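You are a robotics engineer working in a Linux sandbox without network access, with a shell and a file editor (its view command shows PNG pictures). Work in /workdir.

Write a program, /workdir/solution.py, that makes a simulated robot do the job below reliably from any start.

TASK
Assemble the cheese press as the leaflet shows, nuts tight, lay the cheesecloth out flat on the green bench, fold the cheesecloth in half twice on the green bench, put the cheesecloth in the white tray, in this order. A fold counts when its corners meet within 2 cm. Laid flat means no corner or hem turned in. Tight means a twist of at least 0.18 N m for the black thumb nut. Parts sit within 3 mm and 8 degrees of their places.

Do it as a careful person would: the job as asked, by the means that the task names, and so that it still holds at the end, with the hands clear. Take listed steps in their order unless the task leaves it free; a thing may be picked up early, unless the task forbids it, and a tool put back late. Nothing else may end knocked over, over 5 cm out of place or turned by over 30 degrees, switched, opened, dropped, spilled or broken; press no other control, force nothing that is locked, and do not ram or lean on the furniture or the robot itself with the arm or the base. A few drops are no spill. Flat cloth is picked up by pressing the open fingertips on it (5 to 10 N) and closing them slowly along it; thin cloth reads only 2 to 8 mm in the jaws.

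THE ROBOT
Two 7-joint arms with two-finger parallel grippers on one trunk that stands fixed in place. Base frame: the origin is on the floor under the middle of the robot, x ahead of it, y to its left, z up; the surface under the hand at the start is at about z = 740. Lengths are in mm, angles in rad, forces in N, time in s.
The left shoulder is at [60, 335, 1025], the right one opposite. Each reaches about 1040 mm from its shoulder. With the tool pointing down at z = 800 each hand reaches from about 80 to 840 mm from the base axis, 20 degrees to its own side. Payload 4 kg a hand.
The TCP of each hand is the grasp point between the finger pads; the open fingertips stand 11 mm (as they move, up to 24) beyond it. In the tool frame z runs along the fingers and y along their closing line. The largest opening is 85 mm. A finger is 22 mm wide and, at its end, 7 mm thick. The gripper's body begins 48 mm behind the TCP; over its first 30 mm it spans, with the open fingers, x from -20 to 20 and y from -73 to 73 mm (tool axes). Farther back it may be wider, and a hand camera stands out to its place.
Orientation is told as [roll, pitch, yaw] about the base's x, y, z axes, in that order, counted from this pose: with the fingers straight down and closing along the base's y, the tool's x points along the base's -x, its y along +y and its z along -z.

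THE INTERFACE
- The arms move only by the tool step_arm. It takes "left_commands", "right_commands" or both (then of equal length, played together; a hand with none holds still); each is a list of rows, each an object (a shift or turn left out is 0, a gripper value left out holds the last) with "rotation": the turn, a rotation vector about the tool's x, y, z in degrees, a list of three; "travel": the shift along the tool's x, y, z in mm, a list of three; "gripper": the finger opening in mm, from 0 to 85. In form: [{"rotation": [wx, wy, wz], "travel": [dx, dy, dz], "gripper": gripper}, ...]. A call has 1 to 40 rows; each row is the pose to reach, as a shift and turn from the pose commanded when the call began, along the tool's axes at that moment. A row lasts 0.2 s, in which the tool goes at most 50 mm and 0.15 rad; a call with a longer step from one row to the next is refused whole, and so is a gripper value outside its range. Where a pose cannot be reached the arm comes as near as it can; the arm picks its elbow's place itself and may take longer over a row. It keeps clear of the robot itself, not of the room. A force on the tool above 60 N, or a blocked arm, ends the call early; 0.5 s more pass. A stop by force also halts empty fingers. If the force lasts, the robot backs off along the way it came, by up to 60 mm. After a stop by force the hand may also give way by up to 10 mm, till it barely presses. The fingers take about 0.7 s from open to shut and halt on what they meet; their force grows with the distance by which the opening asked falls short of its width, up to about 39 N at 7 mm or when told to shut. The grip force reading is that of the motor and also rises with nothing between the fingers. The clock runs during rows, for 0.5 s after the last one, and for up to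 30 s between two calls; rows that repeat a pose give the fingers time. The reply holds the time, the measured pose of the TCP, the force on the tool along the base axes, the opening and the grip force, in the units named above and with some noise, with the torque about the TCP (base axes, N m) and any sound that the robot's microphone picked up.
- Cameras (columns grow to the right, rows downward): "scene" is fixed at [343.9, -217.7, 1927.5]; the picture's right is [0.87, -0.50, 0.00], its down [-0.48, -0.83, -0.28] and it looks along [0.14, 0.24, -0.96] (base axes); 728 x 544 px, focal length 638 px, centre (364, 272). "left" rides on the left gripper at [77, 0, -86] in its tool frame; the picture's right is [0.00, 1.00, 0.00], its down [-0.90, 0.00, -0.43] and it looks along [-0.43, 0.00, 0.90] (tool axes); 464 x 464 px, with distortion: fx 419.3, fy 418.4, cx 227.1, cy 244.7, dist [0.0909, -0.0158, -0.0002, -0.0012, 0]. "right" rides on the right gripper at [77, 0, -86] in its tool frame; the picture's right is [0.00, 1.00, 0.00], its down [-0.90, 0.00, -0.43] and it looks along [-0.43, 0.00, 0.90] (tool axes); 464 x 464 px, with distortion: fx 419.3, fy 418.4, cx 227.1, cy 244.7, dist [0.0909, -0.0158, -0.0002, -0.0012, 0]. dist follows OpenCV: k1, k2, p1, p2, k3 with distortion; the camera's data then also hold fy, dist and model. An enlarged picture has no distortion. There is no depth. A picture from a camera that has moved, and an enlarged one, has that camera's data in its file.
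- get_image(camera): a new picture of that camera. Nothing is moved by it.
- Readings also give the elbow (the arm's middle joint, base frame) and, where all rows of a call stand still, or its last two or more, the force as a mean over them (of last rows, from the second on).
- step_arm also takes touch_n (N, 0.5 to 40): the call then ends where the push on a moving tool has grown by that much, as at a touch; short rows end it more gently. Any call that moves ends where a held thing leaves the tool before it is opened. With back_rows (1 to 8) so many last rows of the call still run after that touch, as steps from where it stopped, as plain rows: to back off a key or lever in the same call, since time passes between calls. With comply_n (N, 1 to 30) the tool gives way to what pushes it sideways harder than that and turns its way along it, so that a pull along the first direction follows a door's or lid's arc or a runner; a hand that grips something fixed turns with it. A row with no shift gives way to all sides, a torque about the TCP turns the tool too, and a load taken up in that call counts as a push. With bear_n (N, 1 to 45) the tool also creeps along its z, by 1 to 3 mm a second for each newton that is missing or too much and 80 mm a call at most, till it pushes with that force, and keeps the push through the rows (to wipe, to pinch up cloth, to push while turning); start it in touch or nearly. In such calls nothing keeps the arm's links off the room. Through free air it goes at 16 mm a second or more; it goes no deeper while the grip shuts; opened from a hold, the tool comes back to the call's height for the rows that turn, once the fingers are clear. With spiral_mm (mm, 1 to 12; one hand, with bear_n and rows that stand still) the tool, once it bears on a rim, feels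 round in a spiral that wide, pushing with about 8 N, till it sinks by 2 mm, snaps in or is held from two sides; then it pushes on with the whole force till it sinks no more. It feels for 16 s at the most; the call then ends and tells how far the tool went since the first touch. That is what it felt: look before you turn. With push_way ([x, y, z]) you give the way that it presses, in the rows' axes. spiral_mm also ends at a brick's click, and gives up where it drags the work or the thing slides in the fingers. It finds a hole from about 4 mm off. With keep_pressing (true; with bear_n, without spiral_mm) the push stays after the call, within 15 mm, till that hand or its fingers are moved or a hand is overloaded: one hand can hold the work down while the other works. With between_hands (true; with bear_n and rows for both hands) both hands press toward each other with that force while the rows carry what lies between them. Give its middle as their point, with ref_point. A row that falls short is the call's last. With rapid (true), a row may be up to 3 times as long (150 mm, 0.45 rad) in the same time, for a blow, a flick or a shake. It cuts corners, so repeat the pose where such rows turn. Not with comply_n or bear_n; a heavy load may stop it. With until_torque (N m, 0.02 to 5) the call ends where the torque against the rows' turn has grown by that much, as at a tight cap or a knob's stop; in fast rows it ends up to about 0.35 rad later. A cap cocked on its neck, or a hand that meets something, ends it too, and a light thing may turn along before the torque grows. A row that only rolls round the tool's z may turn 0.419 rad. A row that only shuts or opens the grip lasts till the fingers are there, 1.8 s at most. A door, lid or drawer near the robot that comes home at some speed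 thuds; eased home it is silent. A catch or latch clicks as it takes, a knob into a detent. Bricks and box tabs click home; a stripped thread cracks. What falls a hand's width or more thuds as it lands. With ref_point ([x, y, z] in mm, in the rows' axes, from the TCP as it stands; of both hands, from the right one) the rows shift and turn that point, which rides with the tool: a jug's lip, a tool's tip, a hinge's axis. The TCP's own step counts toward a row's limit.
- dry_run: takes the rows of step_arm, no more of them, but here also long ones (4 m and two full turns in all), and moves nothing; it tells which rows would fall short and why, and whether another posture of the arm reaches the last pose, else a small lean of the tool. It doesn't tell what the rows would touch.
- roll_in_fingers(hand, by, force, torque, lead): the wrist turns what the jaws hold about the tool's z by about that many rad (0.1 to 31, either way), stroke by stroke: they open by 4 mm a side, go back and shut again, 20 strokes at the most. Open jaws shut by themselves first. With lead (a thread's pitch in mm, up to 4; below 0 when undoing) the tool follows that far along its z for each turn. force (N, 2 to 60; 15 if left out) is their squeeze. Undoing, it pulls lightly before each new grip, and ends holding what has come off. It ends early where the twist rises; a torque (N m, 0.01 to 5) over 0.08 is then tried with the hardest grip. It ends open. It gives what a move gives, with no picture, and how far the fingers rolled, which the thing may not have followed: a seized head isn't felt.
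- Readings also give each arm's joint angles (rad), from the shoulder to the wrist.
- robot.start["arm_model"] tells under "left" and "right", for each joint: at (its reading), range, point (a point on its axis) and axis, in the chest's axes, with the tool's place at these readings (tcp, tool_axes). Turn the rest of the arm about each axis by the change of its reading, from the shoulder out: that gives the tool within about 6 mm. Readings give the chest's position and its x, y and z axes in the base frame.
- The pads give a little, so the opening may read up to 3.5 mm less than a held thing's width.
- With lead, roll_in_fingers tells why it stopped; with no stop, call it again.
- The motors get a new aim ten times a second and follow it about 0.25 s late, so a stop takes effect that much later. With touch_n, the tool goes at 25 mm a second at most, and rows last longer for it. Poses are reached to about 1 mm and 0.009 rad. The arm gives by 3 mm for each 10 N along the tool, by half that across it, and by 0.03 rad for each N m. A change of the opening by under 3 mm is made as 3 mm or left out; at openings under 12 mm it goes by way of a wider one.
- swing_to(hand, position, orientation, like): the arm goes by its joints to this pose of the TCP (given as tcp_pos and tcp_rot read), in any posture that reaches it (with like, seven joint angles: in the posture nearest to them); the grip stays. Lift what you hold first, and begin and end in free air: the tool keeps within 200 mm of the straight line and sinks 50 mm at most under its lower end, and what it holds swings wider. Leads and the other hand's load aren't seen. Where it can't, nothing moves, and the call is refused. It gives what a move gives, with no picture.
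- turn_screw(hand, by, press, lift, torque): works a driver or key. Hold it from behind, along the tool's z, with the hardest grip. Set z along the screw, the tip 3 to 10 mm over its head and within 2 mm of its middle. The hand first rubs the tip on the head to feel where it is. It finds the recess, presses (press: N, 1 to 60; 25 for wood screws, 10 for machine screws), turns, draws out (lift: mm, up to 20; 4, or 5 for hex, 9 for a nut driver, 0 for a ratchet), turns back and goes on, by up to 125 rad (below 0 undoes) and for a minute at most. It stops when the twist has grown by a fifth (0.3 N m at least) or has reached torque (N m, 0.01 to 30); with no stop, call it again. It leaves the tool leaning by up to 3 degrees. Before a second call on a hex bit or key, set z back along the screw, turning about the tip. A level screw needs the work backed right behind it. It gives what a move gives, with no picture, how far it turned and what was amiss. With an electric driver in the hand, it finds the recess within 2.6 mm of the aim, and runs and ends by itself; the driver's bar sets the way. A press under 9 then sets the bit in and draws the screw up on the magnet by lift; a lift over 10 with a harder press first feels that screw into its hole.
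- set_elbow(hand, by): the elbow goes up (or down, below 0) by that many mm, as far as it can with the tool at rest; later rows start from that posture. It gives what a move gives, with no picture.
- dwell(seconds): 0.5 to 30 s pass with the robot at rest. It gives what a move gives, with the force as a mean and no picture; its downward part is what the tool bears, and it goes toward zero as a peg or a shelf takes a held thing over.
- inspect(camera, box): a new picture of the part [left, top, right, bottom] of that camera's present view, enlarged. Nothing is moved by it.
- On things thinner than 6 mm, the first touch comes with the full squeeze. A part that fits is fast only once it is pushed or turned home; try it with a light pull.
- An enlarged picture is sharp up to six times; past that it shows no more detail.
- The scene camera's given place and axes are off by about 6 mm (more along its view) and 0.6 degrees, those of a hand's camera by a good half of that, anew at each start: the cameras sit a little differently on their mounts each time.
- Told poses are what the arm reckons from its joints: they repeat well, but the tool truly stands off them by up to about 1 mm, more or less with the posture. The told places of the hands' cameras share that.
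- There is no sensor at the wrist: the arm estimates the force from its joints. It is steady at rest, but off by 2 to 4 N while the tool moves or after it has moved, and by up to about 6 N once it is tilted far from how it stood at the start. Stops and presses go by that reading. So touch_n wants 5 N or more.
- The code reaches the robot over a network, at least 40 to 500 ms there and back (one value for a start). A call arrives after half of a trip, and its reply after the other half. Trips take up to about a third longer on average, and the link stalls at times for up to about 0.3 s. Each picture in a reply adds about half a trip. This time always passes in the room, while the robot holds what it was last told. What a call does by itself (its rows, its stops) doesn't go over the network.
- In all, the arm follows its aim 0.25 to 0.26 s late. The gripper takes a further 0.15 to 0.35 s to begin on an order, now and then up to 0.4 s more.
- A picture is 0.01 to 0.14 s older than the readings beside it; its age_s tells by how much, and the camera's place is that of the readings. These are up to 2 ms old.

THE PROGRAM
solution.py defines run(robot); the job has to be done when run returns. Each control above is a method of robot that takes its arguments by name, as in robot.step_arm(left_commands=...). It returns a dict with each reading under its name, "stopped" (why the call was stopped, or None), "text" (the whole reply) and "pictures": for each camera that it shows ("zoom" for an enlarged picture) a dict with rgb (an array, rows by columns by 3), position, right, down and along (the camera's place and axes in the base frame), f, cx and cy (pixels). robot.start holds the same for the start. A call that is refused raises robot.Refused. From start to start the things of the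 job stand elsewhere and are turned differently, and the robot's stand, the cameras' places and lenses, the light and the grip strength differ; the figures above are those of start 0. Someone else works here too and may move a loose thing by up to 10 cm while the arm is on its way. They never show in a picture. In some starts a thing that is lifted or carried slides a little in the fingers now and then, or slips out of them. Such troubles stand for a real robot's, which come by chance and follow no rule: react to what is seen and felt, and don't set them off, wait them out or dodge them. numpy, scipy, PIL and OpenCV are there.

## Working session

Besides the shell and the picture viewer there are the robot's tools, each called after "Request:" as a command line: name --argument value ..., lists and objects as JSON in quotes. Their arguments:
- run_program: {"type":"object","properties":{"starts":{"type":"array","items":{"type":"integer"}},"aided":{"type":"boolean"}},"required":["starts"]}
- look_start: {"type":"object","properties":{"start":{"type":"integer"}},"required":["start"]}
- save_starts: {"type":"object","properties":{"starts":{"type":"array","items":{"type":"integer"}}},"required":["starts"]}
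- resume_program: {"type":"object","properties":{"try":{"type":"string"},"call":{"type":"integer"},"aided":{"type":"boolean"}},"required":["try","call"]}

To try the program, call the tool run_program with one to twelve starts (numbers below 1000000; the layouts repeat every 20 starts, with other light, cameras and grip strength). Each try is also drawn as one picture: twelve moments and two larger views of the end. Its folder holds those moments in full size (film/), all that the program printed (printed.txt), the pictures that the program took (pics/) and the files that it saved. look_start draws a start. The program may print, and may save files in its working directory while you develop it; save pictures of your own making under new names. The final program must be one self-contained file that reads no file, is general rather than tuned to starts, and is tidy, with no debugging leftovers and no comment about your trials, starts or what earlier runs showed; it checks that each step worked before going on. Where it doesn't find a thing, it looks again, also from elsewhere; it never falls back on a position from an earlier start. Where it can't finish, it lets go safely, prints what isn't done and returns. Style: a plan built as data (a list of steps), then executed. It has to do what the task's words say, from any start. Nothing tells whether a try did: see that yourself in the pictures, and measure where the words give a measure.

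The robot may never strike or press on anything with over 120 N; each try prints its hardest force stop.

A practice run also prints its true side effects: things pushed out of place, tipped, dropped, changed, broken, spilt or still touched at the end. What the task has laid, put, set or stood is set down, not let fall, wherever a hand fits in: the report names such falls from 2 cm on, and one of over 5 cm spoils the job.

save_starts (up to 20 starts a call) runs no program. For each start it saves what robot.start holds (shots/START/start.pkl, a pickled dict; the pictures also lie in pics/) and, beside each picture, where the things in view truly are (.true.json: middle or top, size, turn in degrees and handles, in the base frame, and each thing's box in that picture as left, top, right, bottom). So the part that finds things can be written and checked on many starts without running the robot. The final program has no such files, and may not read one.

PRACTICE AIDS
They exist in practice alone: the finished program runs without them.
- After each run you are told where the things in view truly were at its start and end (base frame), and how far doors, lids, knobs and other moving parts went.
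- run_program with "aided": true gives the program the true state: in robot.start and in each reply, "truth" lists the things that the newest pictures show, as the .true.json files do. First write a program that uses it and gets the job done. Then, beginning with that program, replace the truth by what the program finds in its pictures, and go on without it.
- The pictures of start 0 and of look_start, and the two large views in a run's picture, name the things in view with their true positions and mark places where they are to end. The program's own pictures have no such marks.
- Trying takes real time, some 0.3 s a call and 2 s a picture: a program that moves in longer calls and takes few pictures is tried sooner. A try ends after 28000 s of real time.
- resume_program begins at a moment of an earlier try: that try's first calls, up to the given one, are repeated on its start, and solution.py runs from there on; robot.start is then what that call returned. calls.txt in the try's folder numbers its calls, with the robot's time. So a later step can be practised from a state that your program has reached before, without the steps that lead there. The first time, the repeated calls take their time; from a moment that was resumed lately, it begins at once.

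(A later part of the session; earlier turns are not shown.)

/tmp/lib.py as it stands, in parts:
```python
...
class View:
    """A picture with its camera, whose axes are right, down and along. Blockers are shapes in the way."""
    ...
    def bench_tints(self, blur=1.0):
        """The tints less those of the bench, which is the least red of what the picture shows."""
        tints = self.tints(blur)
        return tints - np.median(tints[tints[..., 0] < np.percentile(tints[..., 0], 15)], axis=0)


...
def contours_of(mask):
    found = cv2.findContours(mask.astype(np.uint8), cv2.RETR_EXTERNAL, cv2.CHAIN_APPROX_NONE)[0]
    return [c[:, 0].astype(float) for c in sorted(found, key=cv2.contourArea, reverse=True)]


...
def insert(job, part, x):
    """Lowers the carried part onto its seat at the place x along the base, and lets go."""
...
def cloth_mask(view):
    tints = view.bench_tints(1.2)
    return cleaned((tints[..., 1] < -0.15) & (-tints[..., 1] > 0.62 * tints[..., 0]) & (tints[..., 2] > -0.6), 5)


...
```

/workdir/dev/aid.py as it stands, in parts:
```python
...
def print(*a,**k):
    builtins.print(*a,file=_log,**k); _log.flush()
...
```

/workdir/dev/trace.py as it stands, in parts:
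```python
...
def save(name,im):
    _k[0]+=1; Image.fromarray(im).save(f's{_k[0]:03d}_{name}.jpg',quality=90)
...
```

View /workdir/v/a.png

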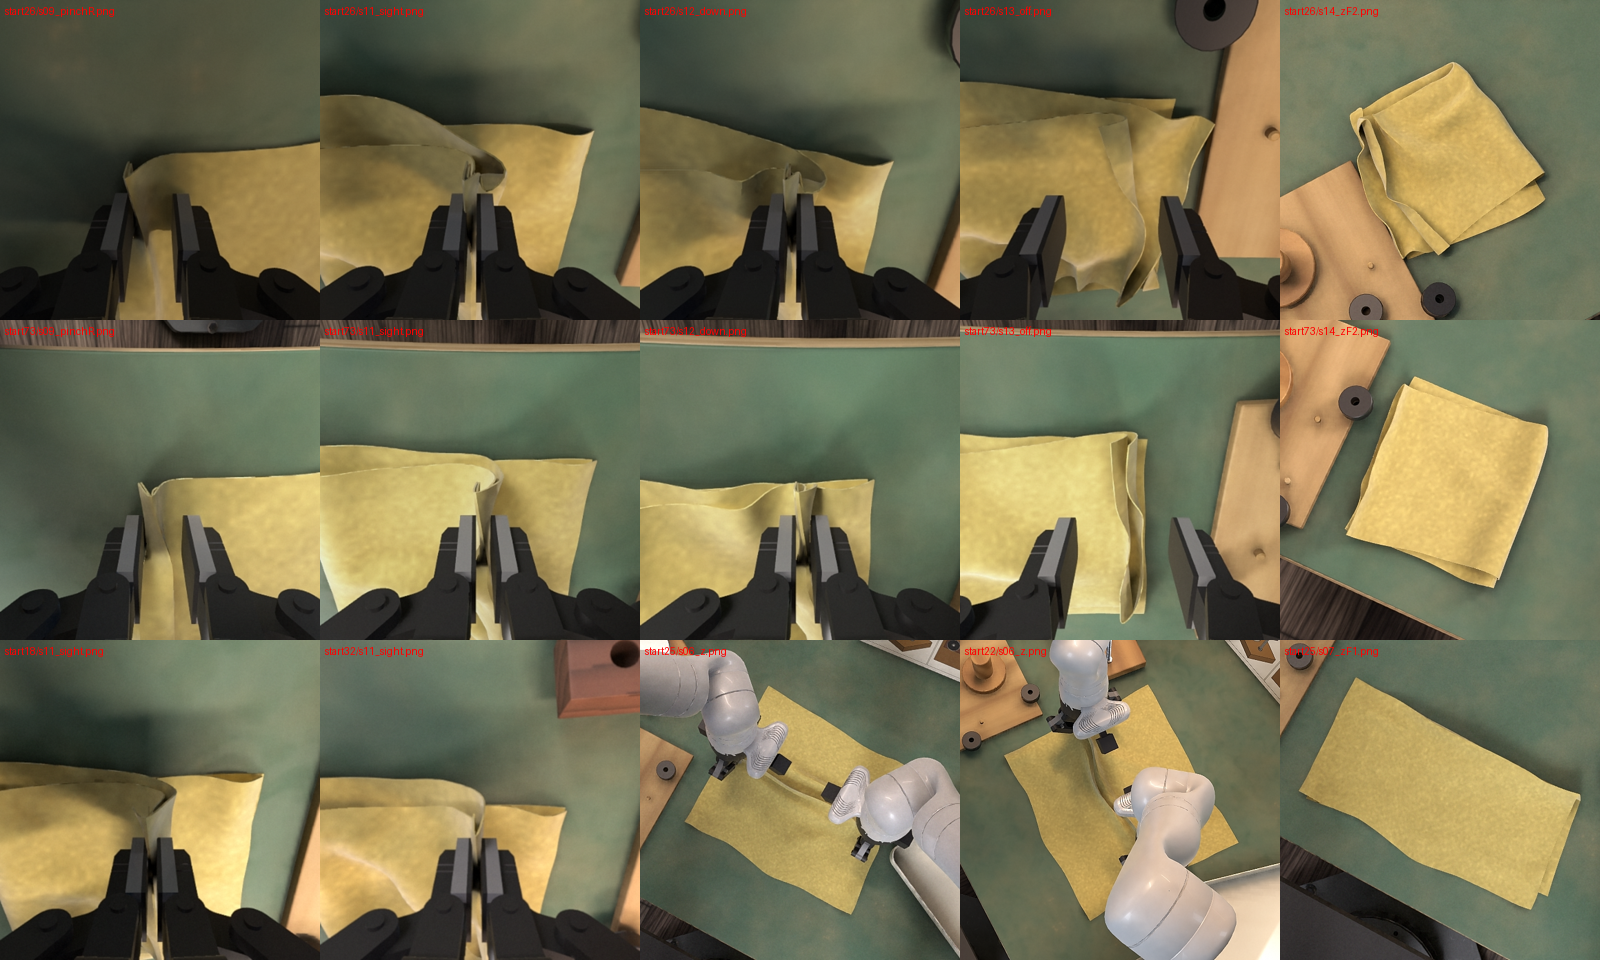

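```bash
cd /workdir; cat > /tmp/m.py <<'E'
import sys,glob,pickle; sys.path.insert(0,'/tmp')
from lib import *
from PIL import Image, ImageDraw
fs=[sorted(glob.glob(d+'/*sight.pkl'))[-1] for d in sorted(glob.glob('runs/06[13]_*')) if glob.glob(d+'/*sight.pkl')]
W=Image.new('RGB',(1500,900))
for k,f in enumerate(fs[:15]):
    pic,*_=pickle.load(open(f,'rb')); v=View(pic); m=cloth_mask(v); im=v.rgb.copy()
    for c in contours_of(m): cv2.polylines(im,[c.astype(np.int32)],True,(255,0,255),2)
    t=v.bench_tints(1.2); print(f[5:17],np.round(np.median(t[m>0],axis=0),2),np.round(np.percentile(t[m>0][:,:2],[5,95],axis=0).T.ravel(),2))
    i=Image.fromarray(im).resize((300,300)); ImageDraw.Draw(i).text((3,3),f[5:],fill='red'); W.paste(i,(k%5*300,k//5*300))
W.save('v/a.png')
E
python3 /tmp/m.py
```

```text
061_start18/ [ 0.31 -0.35  0.78] [ 0.24  0.33 -0.4  -0.2 ]
061_start19/ [ 0.3  -0.35  1.08] [ 0.23  0.32 -0.39 -0.22]
061_start25/ [ 0.29 -0.32  0.56] [ 0.26  0.33 -0.37 -0.22]
061_start26/ [ 0.35 -0.41  0.62] [ 0.28  0.37 -0.46 -0.23]
061_start32/ [ 0.3  -0.34  0.46] [ 0.27  0.35 -0.41 -0.22]
061_start73/ [ 0.3  -0.28  0.46] [ 0.28  0.33 -0.33 -0.2 ]
063_start18/ [ 0.32 -0.33  1.1 ] [ 0.25  0.35 -0.38 -0.2 ]
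063_start19/ [ 0.31 -0.37  1.18] [ 0.25  0.33 -0.42 -0.22]
063_start22/ [ 0.3  -0.33  0.5 ] [ 0.23  0.37 -0.43 -0.22]
063_start25/ [ 0.3  -0.31  0.46] [ 0.26  0.33 -0.38 -0.21]
063_start26/ [ 0.32 -0.35  0.65] [ 0.25  0.35 -0.4  -0.2 ]
063_start32/ [ 0.31 -0.35  0.54] [ 0.26  0.35 -0.42 -0.21]
063_start73/ [ 0.3  -0.27  0.45] [ 0.26  0.33 -0.33 -0.2 ]
```

View /workdir/v/a.png

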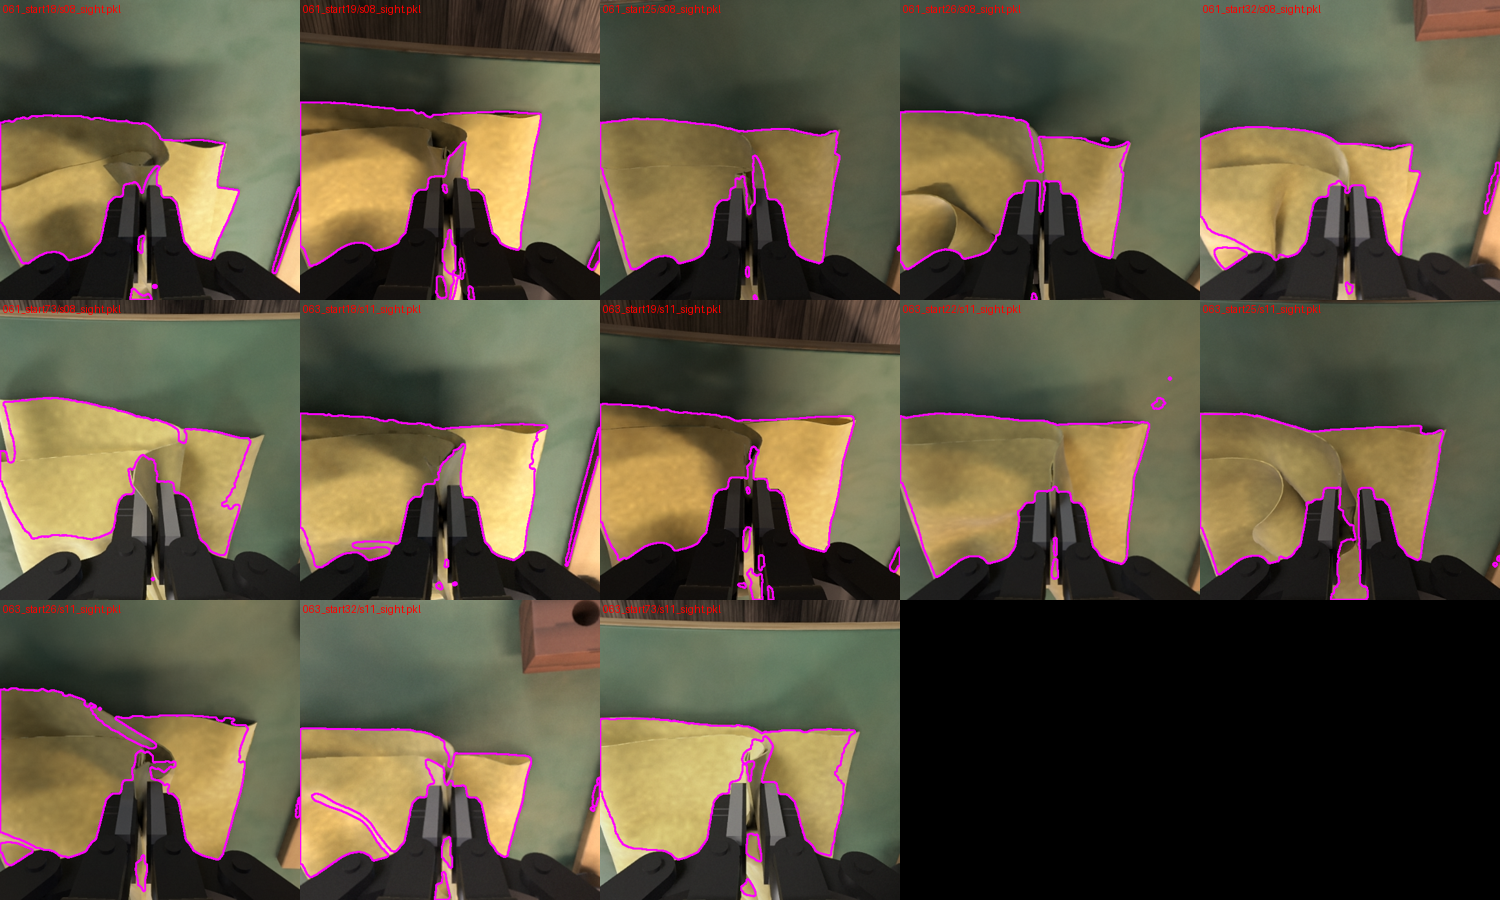

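```bash
cd /workdir && ls dev/ && wc -l dev/[1-9][0-9]_*.py && cat dev/60_fold.py
```

```text
10_core.py
20_vision.py
25_models.py
30_parts.py
35_job.py
40_press.py
50_cloth.py
60_fold.py
80_exec.py
aid.py
base0.py
build.sh
cdev.py
cl.py
cl2.py
cl3.py
counter
cs.sh
cs2.sh
cs3.sh
cs4.sh
dims.py
flip_60_fold.txt
grid.py
main_c1.py
main_c10.py
main_c11.py
main_c12.py
main_c13.py
main_c14.py
main_c15.py
main_c16.py
main_c17.py
main_c18.py
main_c19.py
main_c2.py
main_c20.py
main_c21.py
main_c22.py
main_c23.py
main_c24.py
main_c3.py
main_c4.py
main_c5.py
main_c6.py
main_c7.py
main_c8.py
main_c9.py
main_d1.py
main_d2.py
main_d3.py
main_d4.py
main_d5.py
main_data.py
main_k1.py
main_k2.py
main_p1.py
main_p2.py
main_p3.py
main_p4.py
main_p5.py
main_p6.py
main_r1.py
main_r2.py
main_r3.py
main_r4.py
mock.py
nip.py
nip_old.py
old058_50_cloth.txt
old058_60_fold.txt
old059_60_fold.txt
old2_50_cloth.txt
old_50_cloth.py
old_60_fold.txt
show.py
sum.sh
tools.py
trace.py
  307 dev/10_core.py
   91 dev/20_vision.py
  269 dev/25_models.py
   26 dev/30_parts.py
   79 dev/35_job.py
  402 dev/40_press.py
  264 dev/50_cloth.py
  192 dev/60_fold.py
   45 dev/80_exec.py
 1675 total


# ---------------------------------------------------------------- the cloth: laying it flat

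FLAT_LANE = Lane(160, 175, 160, 160, vec(480, 0, 0), hands=((0, 145, 70), (115, 115, 60)))
STRIP_LANE = Lane(105, 100, 180, 185, vec(420, 0, 0), hands=((157, 135, 49), (85, 185, 30)))
TRAY_AREA = vec(560, -340, BENCH), 240
TRAY_PLAY = 17.0


def see_tray(job):
    for tray in find_from_afar(job.overview, TRAY, *TRAY_AREA)[:1]:
        return tray
    raise Trouble("the tray was not found")


def slide_tray(job, shift):
    """Draws the tray along the bench, with the right hand's open fingers inside its leading wall."""
    job.survey()
    tray = see_tray(job)
    way = along(nearest_yaw(tray.yaw, heading(shift), PI / 2))
    inside = Nip(tray.p + way * 85 + UP * 10, heading(way) + PI / 2, -1 if way[1] > 0 else 1).opened("right", 85)
    come_over(job, {"right": inside}, 85)
    job.arms.lower("right", inside.p[2], speed=60)
    job.arms.move("right", job.arms.aim["right"].shifted(way * (TRAY_PLAY + norm(shift))), speed=40)
    job.arms.move("right", job.arms.aim["right"].shifted(-way * 10), speed=60)
    lift_off(job, ["right"], 70)
    job.survey()
    job.tray_aside += at_height(see_tray(job).p - tray.p, 0)


def make_room(job):
    """Slides the tray aside if the bench is too narrow for the cloth."""
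    job.survey()
    if not norm(job.tray_aside) and min(lane.find(job)[1] for lane in (FLAT_LANE, STRIP_LANE)) < 14:
        slide_tray(job, vec(0, -55, 0))


def return_tray(job):
    if norm(job.tray_aside) > 20:
        slide_tray(job, -job.tray_aside)
    if norm(job.tray_aside) > 30:
        raise Trouble("the tray is not back in its place")


def draw_out(job, sheet):
    """Hangs the cloth by its near corners and draws it along the bench. Returns where the hands let it go."""
    def line(x, z, slack=0.0, splay=0.0):
        return {hand: Nip(lane.place(vec(x, (CLOTH / 2 - 36 - slack) * side, z)), lane.yaw + side * PI / 2, -side, splay)
                for hand, side in SIDE.items()}

    lane, _ = FLAT_LANE.find(job)
    nips = {}
    for hand, corner in zip(HANDS, sheet.corners[2:]):
        out = sheet.corner_way(corner) + PI - SIDE[hand] * PI / 4
        nips[hand] = Nip(at_height(corner, BENCH) + along(out - SIDE[hand] * PI / 2) * 6, out, -SIDE[hand])
    held = scoop(job, nips, opening=40, force=7, outside=3)
    near = lane.local(np.mean([nip.point for nip in held.values()], axis=0))[0]
    carry(job, posed(held, up=36), speed=100)
    carry(job, *map(posed, (line(near + 40, 135, 5), line(40, 320), line(200, 320, splay=-0.2))), speed=200, rest=1)
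    check_holding(job)
    carry(job, *map(posed, (line(200, 296, splay=-0.2), line(-20, 46), line(-70, 13), line(-141, 11))), speed=150, rest=1)
    carry(job, posed(line(-146, 8)), speed=80)
    open_along(job, {hand: lane.R[:, 1] * side for hand, side in SIDE.items()}, 46)
    lift_off(job)
    return line(-146, 0)


def smooth_corner(job, sheet, hand, nip):
    """Wipes out the ridge that the hand has left at its corner, if the corner has not sprung out by itself."""
    local = Frame(nip.point, about_z(nip.out)).local(sheet.outline)
    reach = local[np.abs(local[:, 1] + 4 * nip.camera) < 9, 0].max(initial=0)
    if not 5 < reach < 30:
        return
    astride = {face: nip.moved(reach + face - 15) for face in (8, -9)}
    come_over(job, {hand: astride[8].opened(hand, 30)}, 30)
    carry(job, {hand: astride[8].moved(up=21).opened(hand, 30)}, speed=100, rest=2)
    carry(job, *({hand: astride[-9].moved(up=up).opened(hand, 30)} for up in (4, 1)), speed=60)
    wipe_outward(job, {hand: astride[-9]}, 30, 30 + min(46 - reach, 42))


def pull_taut(job, sheet):
    """Presses near the far left and near right corners and slides them apart."""
    inward = -sheet.frame.R[:, 0] - sheet.frame.R[:, 1]
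    spots = {"left": sheet.corners[1] + inward * 40, "right": sheet.corners[3] - inward * 8}
    yaws = {"left": sheet.frame.yaw + PI / 2, "right": easy_yaw("right", spots["right"])}
    apart = unit(spots["left"] - spots["right"])
    press_at(job, {hand: tips_at(hand, at_height(spots[hand], BENCH), yaws[hand]) for hand in HANDS}, 0, 5)
    job.arms.play({hand: [job.arms.aim[hand].shifted(apart * side * way) for way in (*np.linspace(3, 12, 4), 12)]
                   for hand, side in SIDE.items()}, bear_n=5)
    lift_off(job)


def lay_flat(job):
    ends = draw_out(job, see_cloth(job, closely=True))
    smooth_corner(job, see_cloth(job), "right", ends["right"])
    pull_taut(job, see_cloth(job))


# ---------------------------------------------------------------- the cloth: folding it and putting it away

def fold_once(job, opening=50, ease=14, inset=27):
    """Hangs the cloth by its middle line, so that the halves fall together, and lays it down away from the robot."""
    def line(frame, x, z, roll=0.0):
        return {hand: Nip(frame.place(vec(x, half * side, z)), frame.yaw, -side).pose(hand, -0.55 * roll)
                for hand, side in SIDE.items()}

    sheet = see_cloth(job, closely=True)
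    strip, _ = STRIP_LANE.find(job)
    left, right = (np.mean(sheet.span(0, y), axis=0) for y in (130, -130))
    across = np.mean(sheet.span(1, 0), axis=0) - sheet.frame.p
    middle = Frame(at_height((left + right) / 2 + across, BENCH + 2), about_z((heading(left - right) - PI / 2 + sheet.frame.yaw) / 2))
    half = CLOTH / 2 - inset
    pinch(job, {hand: Nip(middle.place(vec(2, half * side, 0)), middle.yaw, -side) for hand, side in SIDE.items()}, opening, 8, ease)
    half += 2
    hang, end = CLOTH / 2 - 16, CLOTH / 4 - 24
    probe1(job, "pin", middle)
    carry(job, line(middle, 0, 23), line(middle, 0, hang + 49), speed=130)
    carry(job, line(strip, end - hang - 85, hang + 51), speed=130, rest=2)
    check_holding(job)
    carry(job, line(strip, end - hang - 85, hang - 2), line(strip, end - hang - 15, hang - 27),
          line(strip, end - 50, 45, 0.7), line(strip, end - 12, 12, 1), line(strip, end, 8, 1), speed=120, rest=1)
    ahead, aims = strip.R[:, 0], job.arms.aim
    open_along(job, dict.fromkeys(HANDS, ahead + UP * 0.52), 30)
    carry(job, *({hand: within_reach(hand, aims[hand].shifted(shift)) for hand in HANDS}
                 for shift in (ahead * 14, ahead * 24 + UP * 30)), speed=100)


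def end_nips(far, near, out, splay, inset=26, span=112, lean=0.2):
    """The places for both hands, back to back, at the end of the strip that has these corners."""
    inward = unit(near - far)
    return {"left": Nip(at_height(near - inward * (inset + span), BENCH), out, 1, lean),
            "right": Nip(at_height(near - inward * inset, BENCH), out, -1, splay)}


def corner_shift(job, known, outward):
    """How far from its known place the right hand's camera shows the cloth's corner that points outward."""
    view = job.look("right")
    shape, tool = view.blockers[0]
    pixels = np.concatenate([np.zeros((0, 2)), *(contour for contour in contours_of(cloth_mask(view)) if len(contour) > 80)])
    offsets = view.on_level(pixels[view.shows(pixels, 3)], CLOTH_TOP) - known
    offsets = offsets[np.linalg.norm(offsets, axis=1) < 36]
    return offsets[np.argmax(offsets @ outward)] if len(offsets) > 40 else np.zeros(3)


def fold_again(job, opening=50, ease=18, short=36, force=14, thickness=2.0, wipe=78, outside=7, **geo):
    """Carries the right end of the strip over onto its left end and smooths it down there."""
    def stage(share, up):
        return posed({hand: held[hand].toward(goals[hand].moved(short), share) for hand in HANDS}, up=up)

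    sheet = see_cloth(job)
    far_right, far_left, near_left, near_right = sheet.corners
    ahead, left, _ = sheet.frame.R.T
    out = sheet.frame.yaw - PI / 2
    nips = end_nips(far_right, near_right, out, max(0.0, -0.05 - 0.7 * sheet.frame.yaw), **geo)
    goals = end_nips(far_left, near_left, out, 0.12, **geo)
    probe(job, "start", sheet)
    come_over(job, posed(nips, outside - opening / 2), opening)
    bias = corner_shift(job, near_right, -ahead - left)
    held = scoop(job, nips, opening, force, outside=outside, thickness=thickness, ease=ease)
    way = norm(goals["left"].point - held["left"].point) - short
    carry(job, stage(0.04, 18), stage(0.42, 0.42 * way), stage(0.58, 0.42 * way), stage(0.9, 42), speed=110, rest=1)
    check_holding(job)
    shift = corner_shift(job, near_left + bias, left - ahead)
    goals = end_nips(far_left + shift, near_left + shift, out, 0.12, **geo)
    carry(job, stage(0.95, 26), stage(1, 12), speed=60, rest=1)
    probe(job, "down", sheet)
    open_along(job, dict.fromkeys(HANDS, left), 40)
    lift_off(job, by=48)
    probe(job, "off", sheet)
    behind = {hand: Nip(goal.point, goal.out + PI, -goal.camera, goal.splay).moved(-wipe) for hand, goal in goals.items()}
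    carry(job, {hand: nip.moved(up=55).opened(hand, 0) for hand, nip in behind.items()}, grip=0, rest=3)
    carry(job, *({hand: nip.moved(up=up).opened(hand, 0) for hand, nip in behind.items()} for up in (22, 12, 7, 4)), speed=100)
    wipe_outward(job, behind, 0, wipe - 7)


def put_in_tray(job, opening=26, force=12, thickness=2.5, height=72, ease=14):
    """Takes the folded cloth by its spine and draws it over the tray's rim, so that its layers trail in order."""
    def place(x, z):
        return {"right": Nip(tray.p + along(way) * x + UP * z, way, 1).pose("right")}

    sheet = see_cloth(job)
    tray = see_tray(job)
    spine = Nip(at_height(sheet.span(1, 0)[0], BENCH), sheet.frame.yaw - PI / 2, 1)
    way = nearest_yaw(tray.yaw, (spine.out + heading(tray.p - spine.point)) / 2, PI / 2)
    held = scoop(job, {"right": spine}, opening, force, outside=5, thickness=thickness, ease=ease)
    carry(job, posed(held, 12, 22), posed(held, 45, height), speed=70)
    check_holding(job, held)
    carry(job, place(-150, height), place(-70, height), place(0, height - 12), place(35, 30), place(45, 14), speed=80, rest=1)
    check_holding(job, held)
    open_along(job, {"right": along(way)}, 36)
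    lift_off(job, held, 70)
```

```bash
cd /workdir && cat dev/50_cloth.py dev/80_exec.py
```

```text
# ---------------------------------------------------------------- the cloth: seeing it

CLOTH = 310.0
CLOTH_TOP = BENCH + 3
CORNERS = ((1, -1), (1, 1), (-1, 1), (-1, -1))


@dataclass
class Sheet:
    """The cloth from above: its outline, and the rectangle that fits it, with x about away from the robot."""
    outline: np.ndarray
    frame: Frame
    size: np.ndarray

    @staticmethod
    def of(outline):
        yaw = wrap(math.radians(cv2.minAreaRect(outline[:, :2].astype(np.float32))[2]), PI / 2)
        frame = Frame(outline.mean(axis=0), about_z(yaw))
        for _ in range(3):
            local, turns, ends = frame.local(outline), [], []
            for axis in (0, 1):
                across = local[:, 1 - axis]
                middle = np.abs(across) < 0.8 * np.percentile(np.abs(across), 90)
                for side in (-1, 1):
                    edge = middle & (local[:, axis] * side > 0)
                    slope, end = np.polyfit(across[edge], local[edge, axis], 1)
                    turns.append((slope if axis else -slope, edge.sum()))
                    ends.append(end)
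            ends = np.reshape(ends, (2, 2))
            turn = np.average([turn for turn, _ in turns], weights=[count ** 2.0 for _, count in turns])
            frame = frame @ Frame(vec(*ends.mean(axis=1), 0), about_z(turn))
        return Sheet(outline, frame, ends[:, 1] - ends[:, 0])

    @property
    def corners(self):
        """Far right, far left, near left and near right."""
        local = self.frame.local(self.outline)[:, :2]
        return self.outline[[np.argmax(local @ signs) for signs in CORNERS]]

    @property
    def area(self):
        return cv2.contourArea(self.outline[:, :2].astype(np.float32))

    def span(self, axis, place):
        """The two ends of the cloth along one of its axes, on the line that is this far from its middle."""
        local = self.frame.local(self.outline)
        halves = [local[local[:, axis] * side > 0] for side in (-1, 1)]
        misses = [np.abs(half[:, 1 - axis] - place) for half in halves]
        return [self.frame.place(half[miss < miss.min() + 15].mean(axis=0)) for half, miss in zip(halves, misses)]

    def corner_way(self, corner):
        """The direction that halves the cloth's angle at this corner, pointing in."""
        offsets = self.outline - corner
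        distance = np.linalg.norm(offsets, axis=1)
        ways = (offsets / np.maximum(distance, 1)[:, None])[(distance > 15) & (distance < 42)]
        sides = np.cross(ways.mean(axis=0), ways)[:, 2] > 0
        return heading(unit(ways[sides].mean(axis=0)) + unit(ways[~sides].mean(axis=0)))


def cloth_mask(view):
    tints = view.bench_tints(1.2)
    return cleaned((tints[..., 1] < -0.15) & (-tints[..., 1] > 0.62 * tints[..., 0]) & (tints[..., 2] > -0.6), 5)


def cloth_outline(view, least=0.1):
    for contour in contours_of(cloth_mask(view))[:1]:
        outline = view.on_level(contour, CLOTH_TOP)
        if cv2.contourArea(outline[:, :2].astype(np.float32)) > least * CLOTH ** 2:
            return outline
    raise Trouble("the cloth was not found")


def see_cloth(job, closely=False):
    """The cloth as the scene camera shows it. A closer look with the left hand first corrects that camera."""
    rough = cloth_outline(job.survey())
    low, high = rough.min(axis=0), rough.max(axis=0)
    view = job.zoom((low + high) / 2, *((high - low)[:2] / 2 + 30))
    if closely:
        sheet = Sheet.of(cloth_outline(view))
        yaw = nearest_yaw(sheet.frame.yaw, easy_yaw("left", sheet.frame.p), PI / 2)
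        above = Pose(at_height(sheet.frame.p + along(yaw) * 60, 1070), yaw, 0.44 * np.cross(UP, along(yaw)))
        job.arms.swing("left", within_reach("left", above))
        job.arms.grip("left", 0)
        nearby = Sheet(cloth_outline(job.look("left")), sheet.frame, sheet.size)
        for pixel, seen, true in zip(job.scene.pixels(sheet.corners), sheet.corners, nearby.corners):
            if norm(seen - true) < 25:
                job.add_landmark(job.scene.on_level(pixel, CLOTH_TOP), true)
        view.remount(job.mounts["scene"])
        job.arms.park()
    return Sheet.of(cloth_outline(view))


@dataclass
class Lane:
    """The bench that a move needs: how far it goes each way from the cloth's middle, and where that is best.

    hands are (x, y, radius) discs in which a hand comes down lower than the press stands.
    """
    back: float
    ahead: float
    left: float
    right: float
    wanted: np.ndarray
    hands: tuple

    def find(self, job):
        """The frame near the wanted place that has most bare bench round the lane, and how much that is."""
        room = job.room(cv2.dilate(cloth_mask(job.overview), np.ones((7, 7), np.uint8)))
        press = np.min([np.linalg.norm(GROUND - job.base.place(vec(x, 0, 0)), axis=-1) for x in range(-80, 81, 20)], axis=0) - 18
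        spots = [(room, x, y, 0) for x in np.linspace(-self.back, self.ahead, 25) for y in (-self.right, self.left)]
        spots += [(room, x, y, 0) for x in (-self.back, 0, self.ahead) for y in np.linspace(-self.right, self.left, 25)]
        spots += [(press, *disc) for disc in self.hands]
        distance = np.linalg.norm(GROUND - at_height(self.wanted, BENCH), axis=-1)
        choices = []
        for yaw in np.radians(np.arange(-20, 21, 4)):
            spare = np.min([ndimage.shift(free, -(about_z(yaw) @ vec(x, y, 0))[:2] / GRID, order=0, cval=-50) - radius
                            for free, x, y, radius in spots], axis=0)
            rating = np.minimum(spare, 16) - 0.0008 * distance ** 2 - 12 * abs(yaw)
            best = np.unravel_index(rating.argmax(), rating.shape)
            choices.append((rating[best], Frame(GROUND[best], about_z(yaw)), spare[best]))
        return max(choices, key=lambda choice: choice[0])[1:]


# ---------------------------------------------------------------- the cloth: holding it

TIP = fingertip(0)


def tips_at(hand, point, yaw, lean=np.zeros(3)):
    """The pose in which the shut fingertips are at the point, leaning more if the arm needs that."""
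    lean = within_reach(hand, Pose(point + turned(lean) @ UP * TIP, yaw, lean)).lean
    return Pose(point + turned(lean) @ UP * TIP, yaw, lean)


@dataclass
class Nip:
    """A hand's place at a ridge of cloth: where its shut fingertips are, and which way is out across the ridge.

    camera is 1 or -1 for the way along the ridge that the hand's camera is on; splay leans the wrist that way.
    """
    point: np.ndarray
    out: float
    camera: float
    splay: float = 0.0

    @property
    def ridge(self):
        return along(self.out + self.camera * PI / 2)

    def pose(self, hand, roll=0.0):
        """With a roll, the wrist leans inward across the ridge."""
        yaw = nearest_yaw(heading(self.ridge) + PI, easy_yaw(hand, self.point))
        lean = turned(np.cross(along(self.out), UP) * roll) @ turned(np.cross(UP, self.ridge) * self.splay)
        level = Pose.of(Frame(self.point, lean @ about_z(yaw) @ FINGERS_DOWN), yaw)
        return tips_at(hand, self.point, level.yaw, level.lean)

    def opened(self, hand, gap):
        """The pose in which the lowest edges of the open fingers are at the nip's height."""
        pose = self.pose(hand)
        return pose.shifted(UP * 11 * math.sin(norm(pose.lean)) + pose.frame.R[:, 2] * (TIP - fingertip(gap)))

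    def moved(self, outward=0.0, up=0.0):
        return Nip(self.point + along(self.out) * outward + UP * up, self.out, self.camera, self.splay)

    def toward(self, other, share):
        return Nip(self.point + (other.point - self.point) * share, self.out + wrap(other.out - self.out) * share,
                   self.camera, self.splay + (other.splay - self.splay) * share)


def posed(nips, outward=0.0, up=0.0, roll=0.0):
    return {hand: nip.moved(outward, up).pose(hand, roll) for hand, nip in nips.items()}


def carry(job, *stages, **options):
    """Moves the hands together through stages, each of which has a pose for every one of them."""
    job.arms.move_both({hand: [stage[hand] for stage in stages] for hand in stages[0]}, **options)


def come_over(job, poses, opening):
    """Brings the hands through free air to a little above these poses."""
    arms = job.arms
    middle = np.mean([pose.p for pose in poses.values()], axis=0)
    for hand in sorted(poses, key=lambda hand: -poses[hand].p[0]):
        if norm((arms.aim[hand].p - poses[hand].p)[:2]) > 200:
            arms.rise(TRAVEL_Z, [hand])
            aside = poses[hand].shifted(unit(at_height(poses[hand].p - middle, 0)) * 30)
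            try:
                arms.swing(hand, within_reach(hand, aside.at(TRAVEL_Z)))
            except Trouble:
                arms.travel(hand, within_reach(hand, aside.at(TRAVEL_Z)))
    carry(job, {hand: pose.shifted(UP * 60) for hand, pose in poses.items()}, grip=opening)


def pinch(job, nips, opening, force, ease, sweep=False, thickness=0.0):
    """Presses the open fingers on the cloth and shuts them slowly. From the gap ease on, they no longer press.

    With sweep the inner finger stays put. The hand rolls so that it stands higher than the outer one by thickness.
    """
    def pose(hand, gap, reach):
        shut = nips[hand].moved((gap - opening) / 2 * sweep, thickness / 2).pose(hand, -thickness / (max(gap, 14) + 7))
        return shut.shifted(UP * 11 * math.sin(norm(shut.lean)) + shut.frame.R[:, 2] * (TIP - reach))

    arms, reach = job.arms, fingertip(opening)
    touch = {hand: pose(hand, opening, reach) for hand in nips}
    come_over(job, touch, opening)
    carry(job, *({hand: touch[hand].shifted(UP * rise) for hand in nips} for rise in (40, 8, 4, 1)), grip=opening)
    bear_down(job, nips, force)
    gaps = [*np.linspace(opening, ease, math.ceil((opening - ease) / 6) + 1)[1:], ease, ease, ease]
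    arms.play({hand: [pose(hand, gap, 0.3 * reach + 0.7 * fingertip(gap + 6)).shifted(arms.aim[hand].p - touch[hand].p)
                      for gap in gaps] for hand in nips}, gaps, bear_n=force)
    pinched(job, nips)
    arms.play({hand: [arms.aim[hand].shifted(UP * 1.5)] * 6 for hand in nips}, [ease, ease, 0, 0, 0, 0])
    check_holding(job, nips)


def check_holding(job, hands=HANDS):
    for hand in hands:
        if not 0.7 < job.arms.gap(hand) < 16:
            raise Trouble(f"the {hand} hand does not hold the cloth")


def scoop(job, nips, opening=44.0, force=8.0, outside=4.0, thickness=0.0, ease=14.0):
    """One finger pins the cloth near its edge and the other pushes the edge up against it. Returns the holds."""
    pinch(job, {hand: nip.moved(outside - opening / 2) for hand, nip in nips.items()}, opening, force, ease, True, thickness)
    return {hand: nip.moved(outside - opening + ease / 2) for hand, nip in nips.items()}


def open_along(job, ways, opening):
    """Opens the fingers while each hand moves its way by half the opening."""
    arms = job.arms
    gaps = [*np.linspace(14, opening, math.ceil((opening - 14) / 8) + 1), opening]
    arms.play({hand: [arms.aim[hand].shifted(way * gap / 2) for gap in gaps] for hand, way in ways.items()}, gaps)


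def lift_off(job, hands=HANDS, by=34.0):
    arms = job.arms
    carry(job, {hand: within_reach(hand, arms.aim[hand].shifted(UP * by)) for hand in hands}, speed=100)


def bear_down(job, hands, force):
    job.arms.play({hand: [job.arms.aim[hand]] * 4 for hand in hands}, bear_n=force)


def press_at(job, poses, opening, force):
    """Brings the fingertips down on the cloth in these poses."""
    come_over(job, poses, opening)
    carry(job, *({hand: pose.shifted(UP * up) for hand, pose in poses.items()} for up in (30, 16, 8, 3)), grip=opening)
    bear_down(job, poses, force)


def wipe_outward(job, nips, first, last, force=6.0):
    """The fingers press at the nips, open by first. The inner one stays there while the outer one wipes outward."""
    def pose(hand, gap):
        return nips[hand].moved((gap - first) / 2).opened(hand, gap)

    arms = job.arms
    bear_down(job, nips, force)
    start = max(first + 6, 13)
    gaps = [*np.linspace(start, last, math.ceil((last - start) / 6) + 1)] + [last] * 2
    arms.play({hand: [pose(hand, gap).shifted(arms.aim[hand].p - pose(hand, first).p) for gap in gaps] for hand in nips},
              gaps, bear_n=force)
    lift_off(job, nips)


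# ---------------------------------------------------------------- carrying out a plan

@dataclass
class Step:
    """One step of the plan. Its action checks its own result and raises Trouble if that is not right."""
    name: str
    action: object
    arguments: tuple = ()
    tries: int = 4


def recover(job):
    """Sets down what is carried and takes the hands up, open, from wherever they were stopped."""
    arms = job.arms
    for hand in HANDS:
        arms.resync(hand)
    if job.carried is not None:
        part = job.carried[0]
        arms.grip("left", 0)
        if arms.gap("left") > part.width - 3.5:
            set_down(job)
        job.carried = None
    if "right_still pressing with" in arms.reading:
        release_base(job)
    for hand in HANDS:
        if arms.tool(hand).p[2] < 930:
            arms.grip(hand, min(85.0, max(arms.gap(hand) + 14, 30)))
            arms.move(hand, within_reach(hand, arms.aim[hand].at(950)), speed=120)


def attempt(job, step):
    """Tries a step till it works or its tries are used up. Returns whether it worked."""
    for _ in range(step.tries):
        try:
            step.action(job, *step.arguments)
            return True
        except Trouble as trouble:
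            print(f"{step.name}: {trouble}")
        try:
            recover(job)
        except Trouble as trouble:
            print(f"clearing up: {trouble}")
    return False
```

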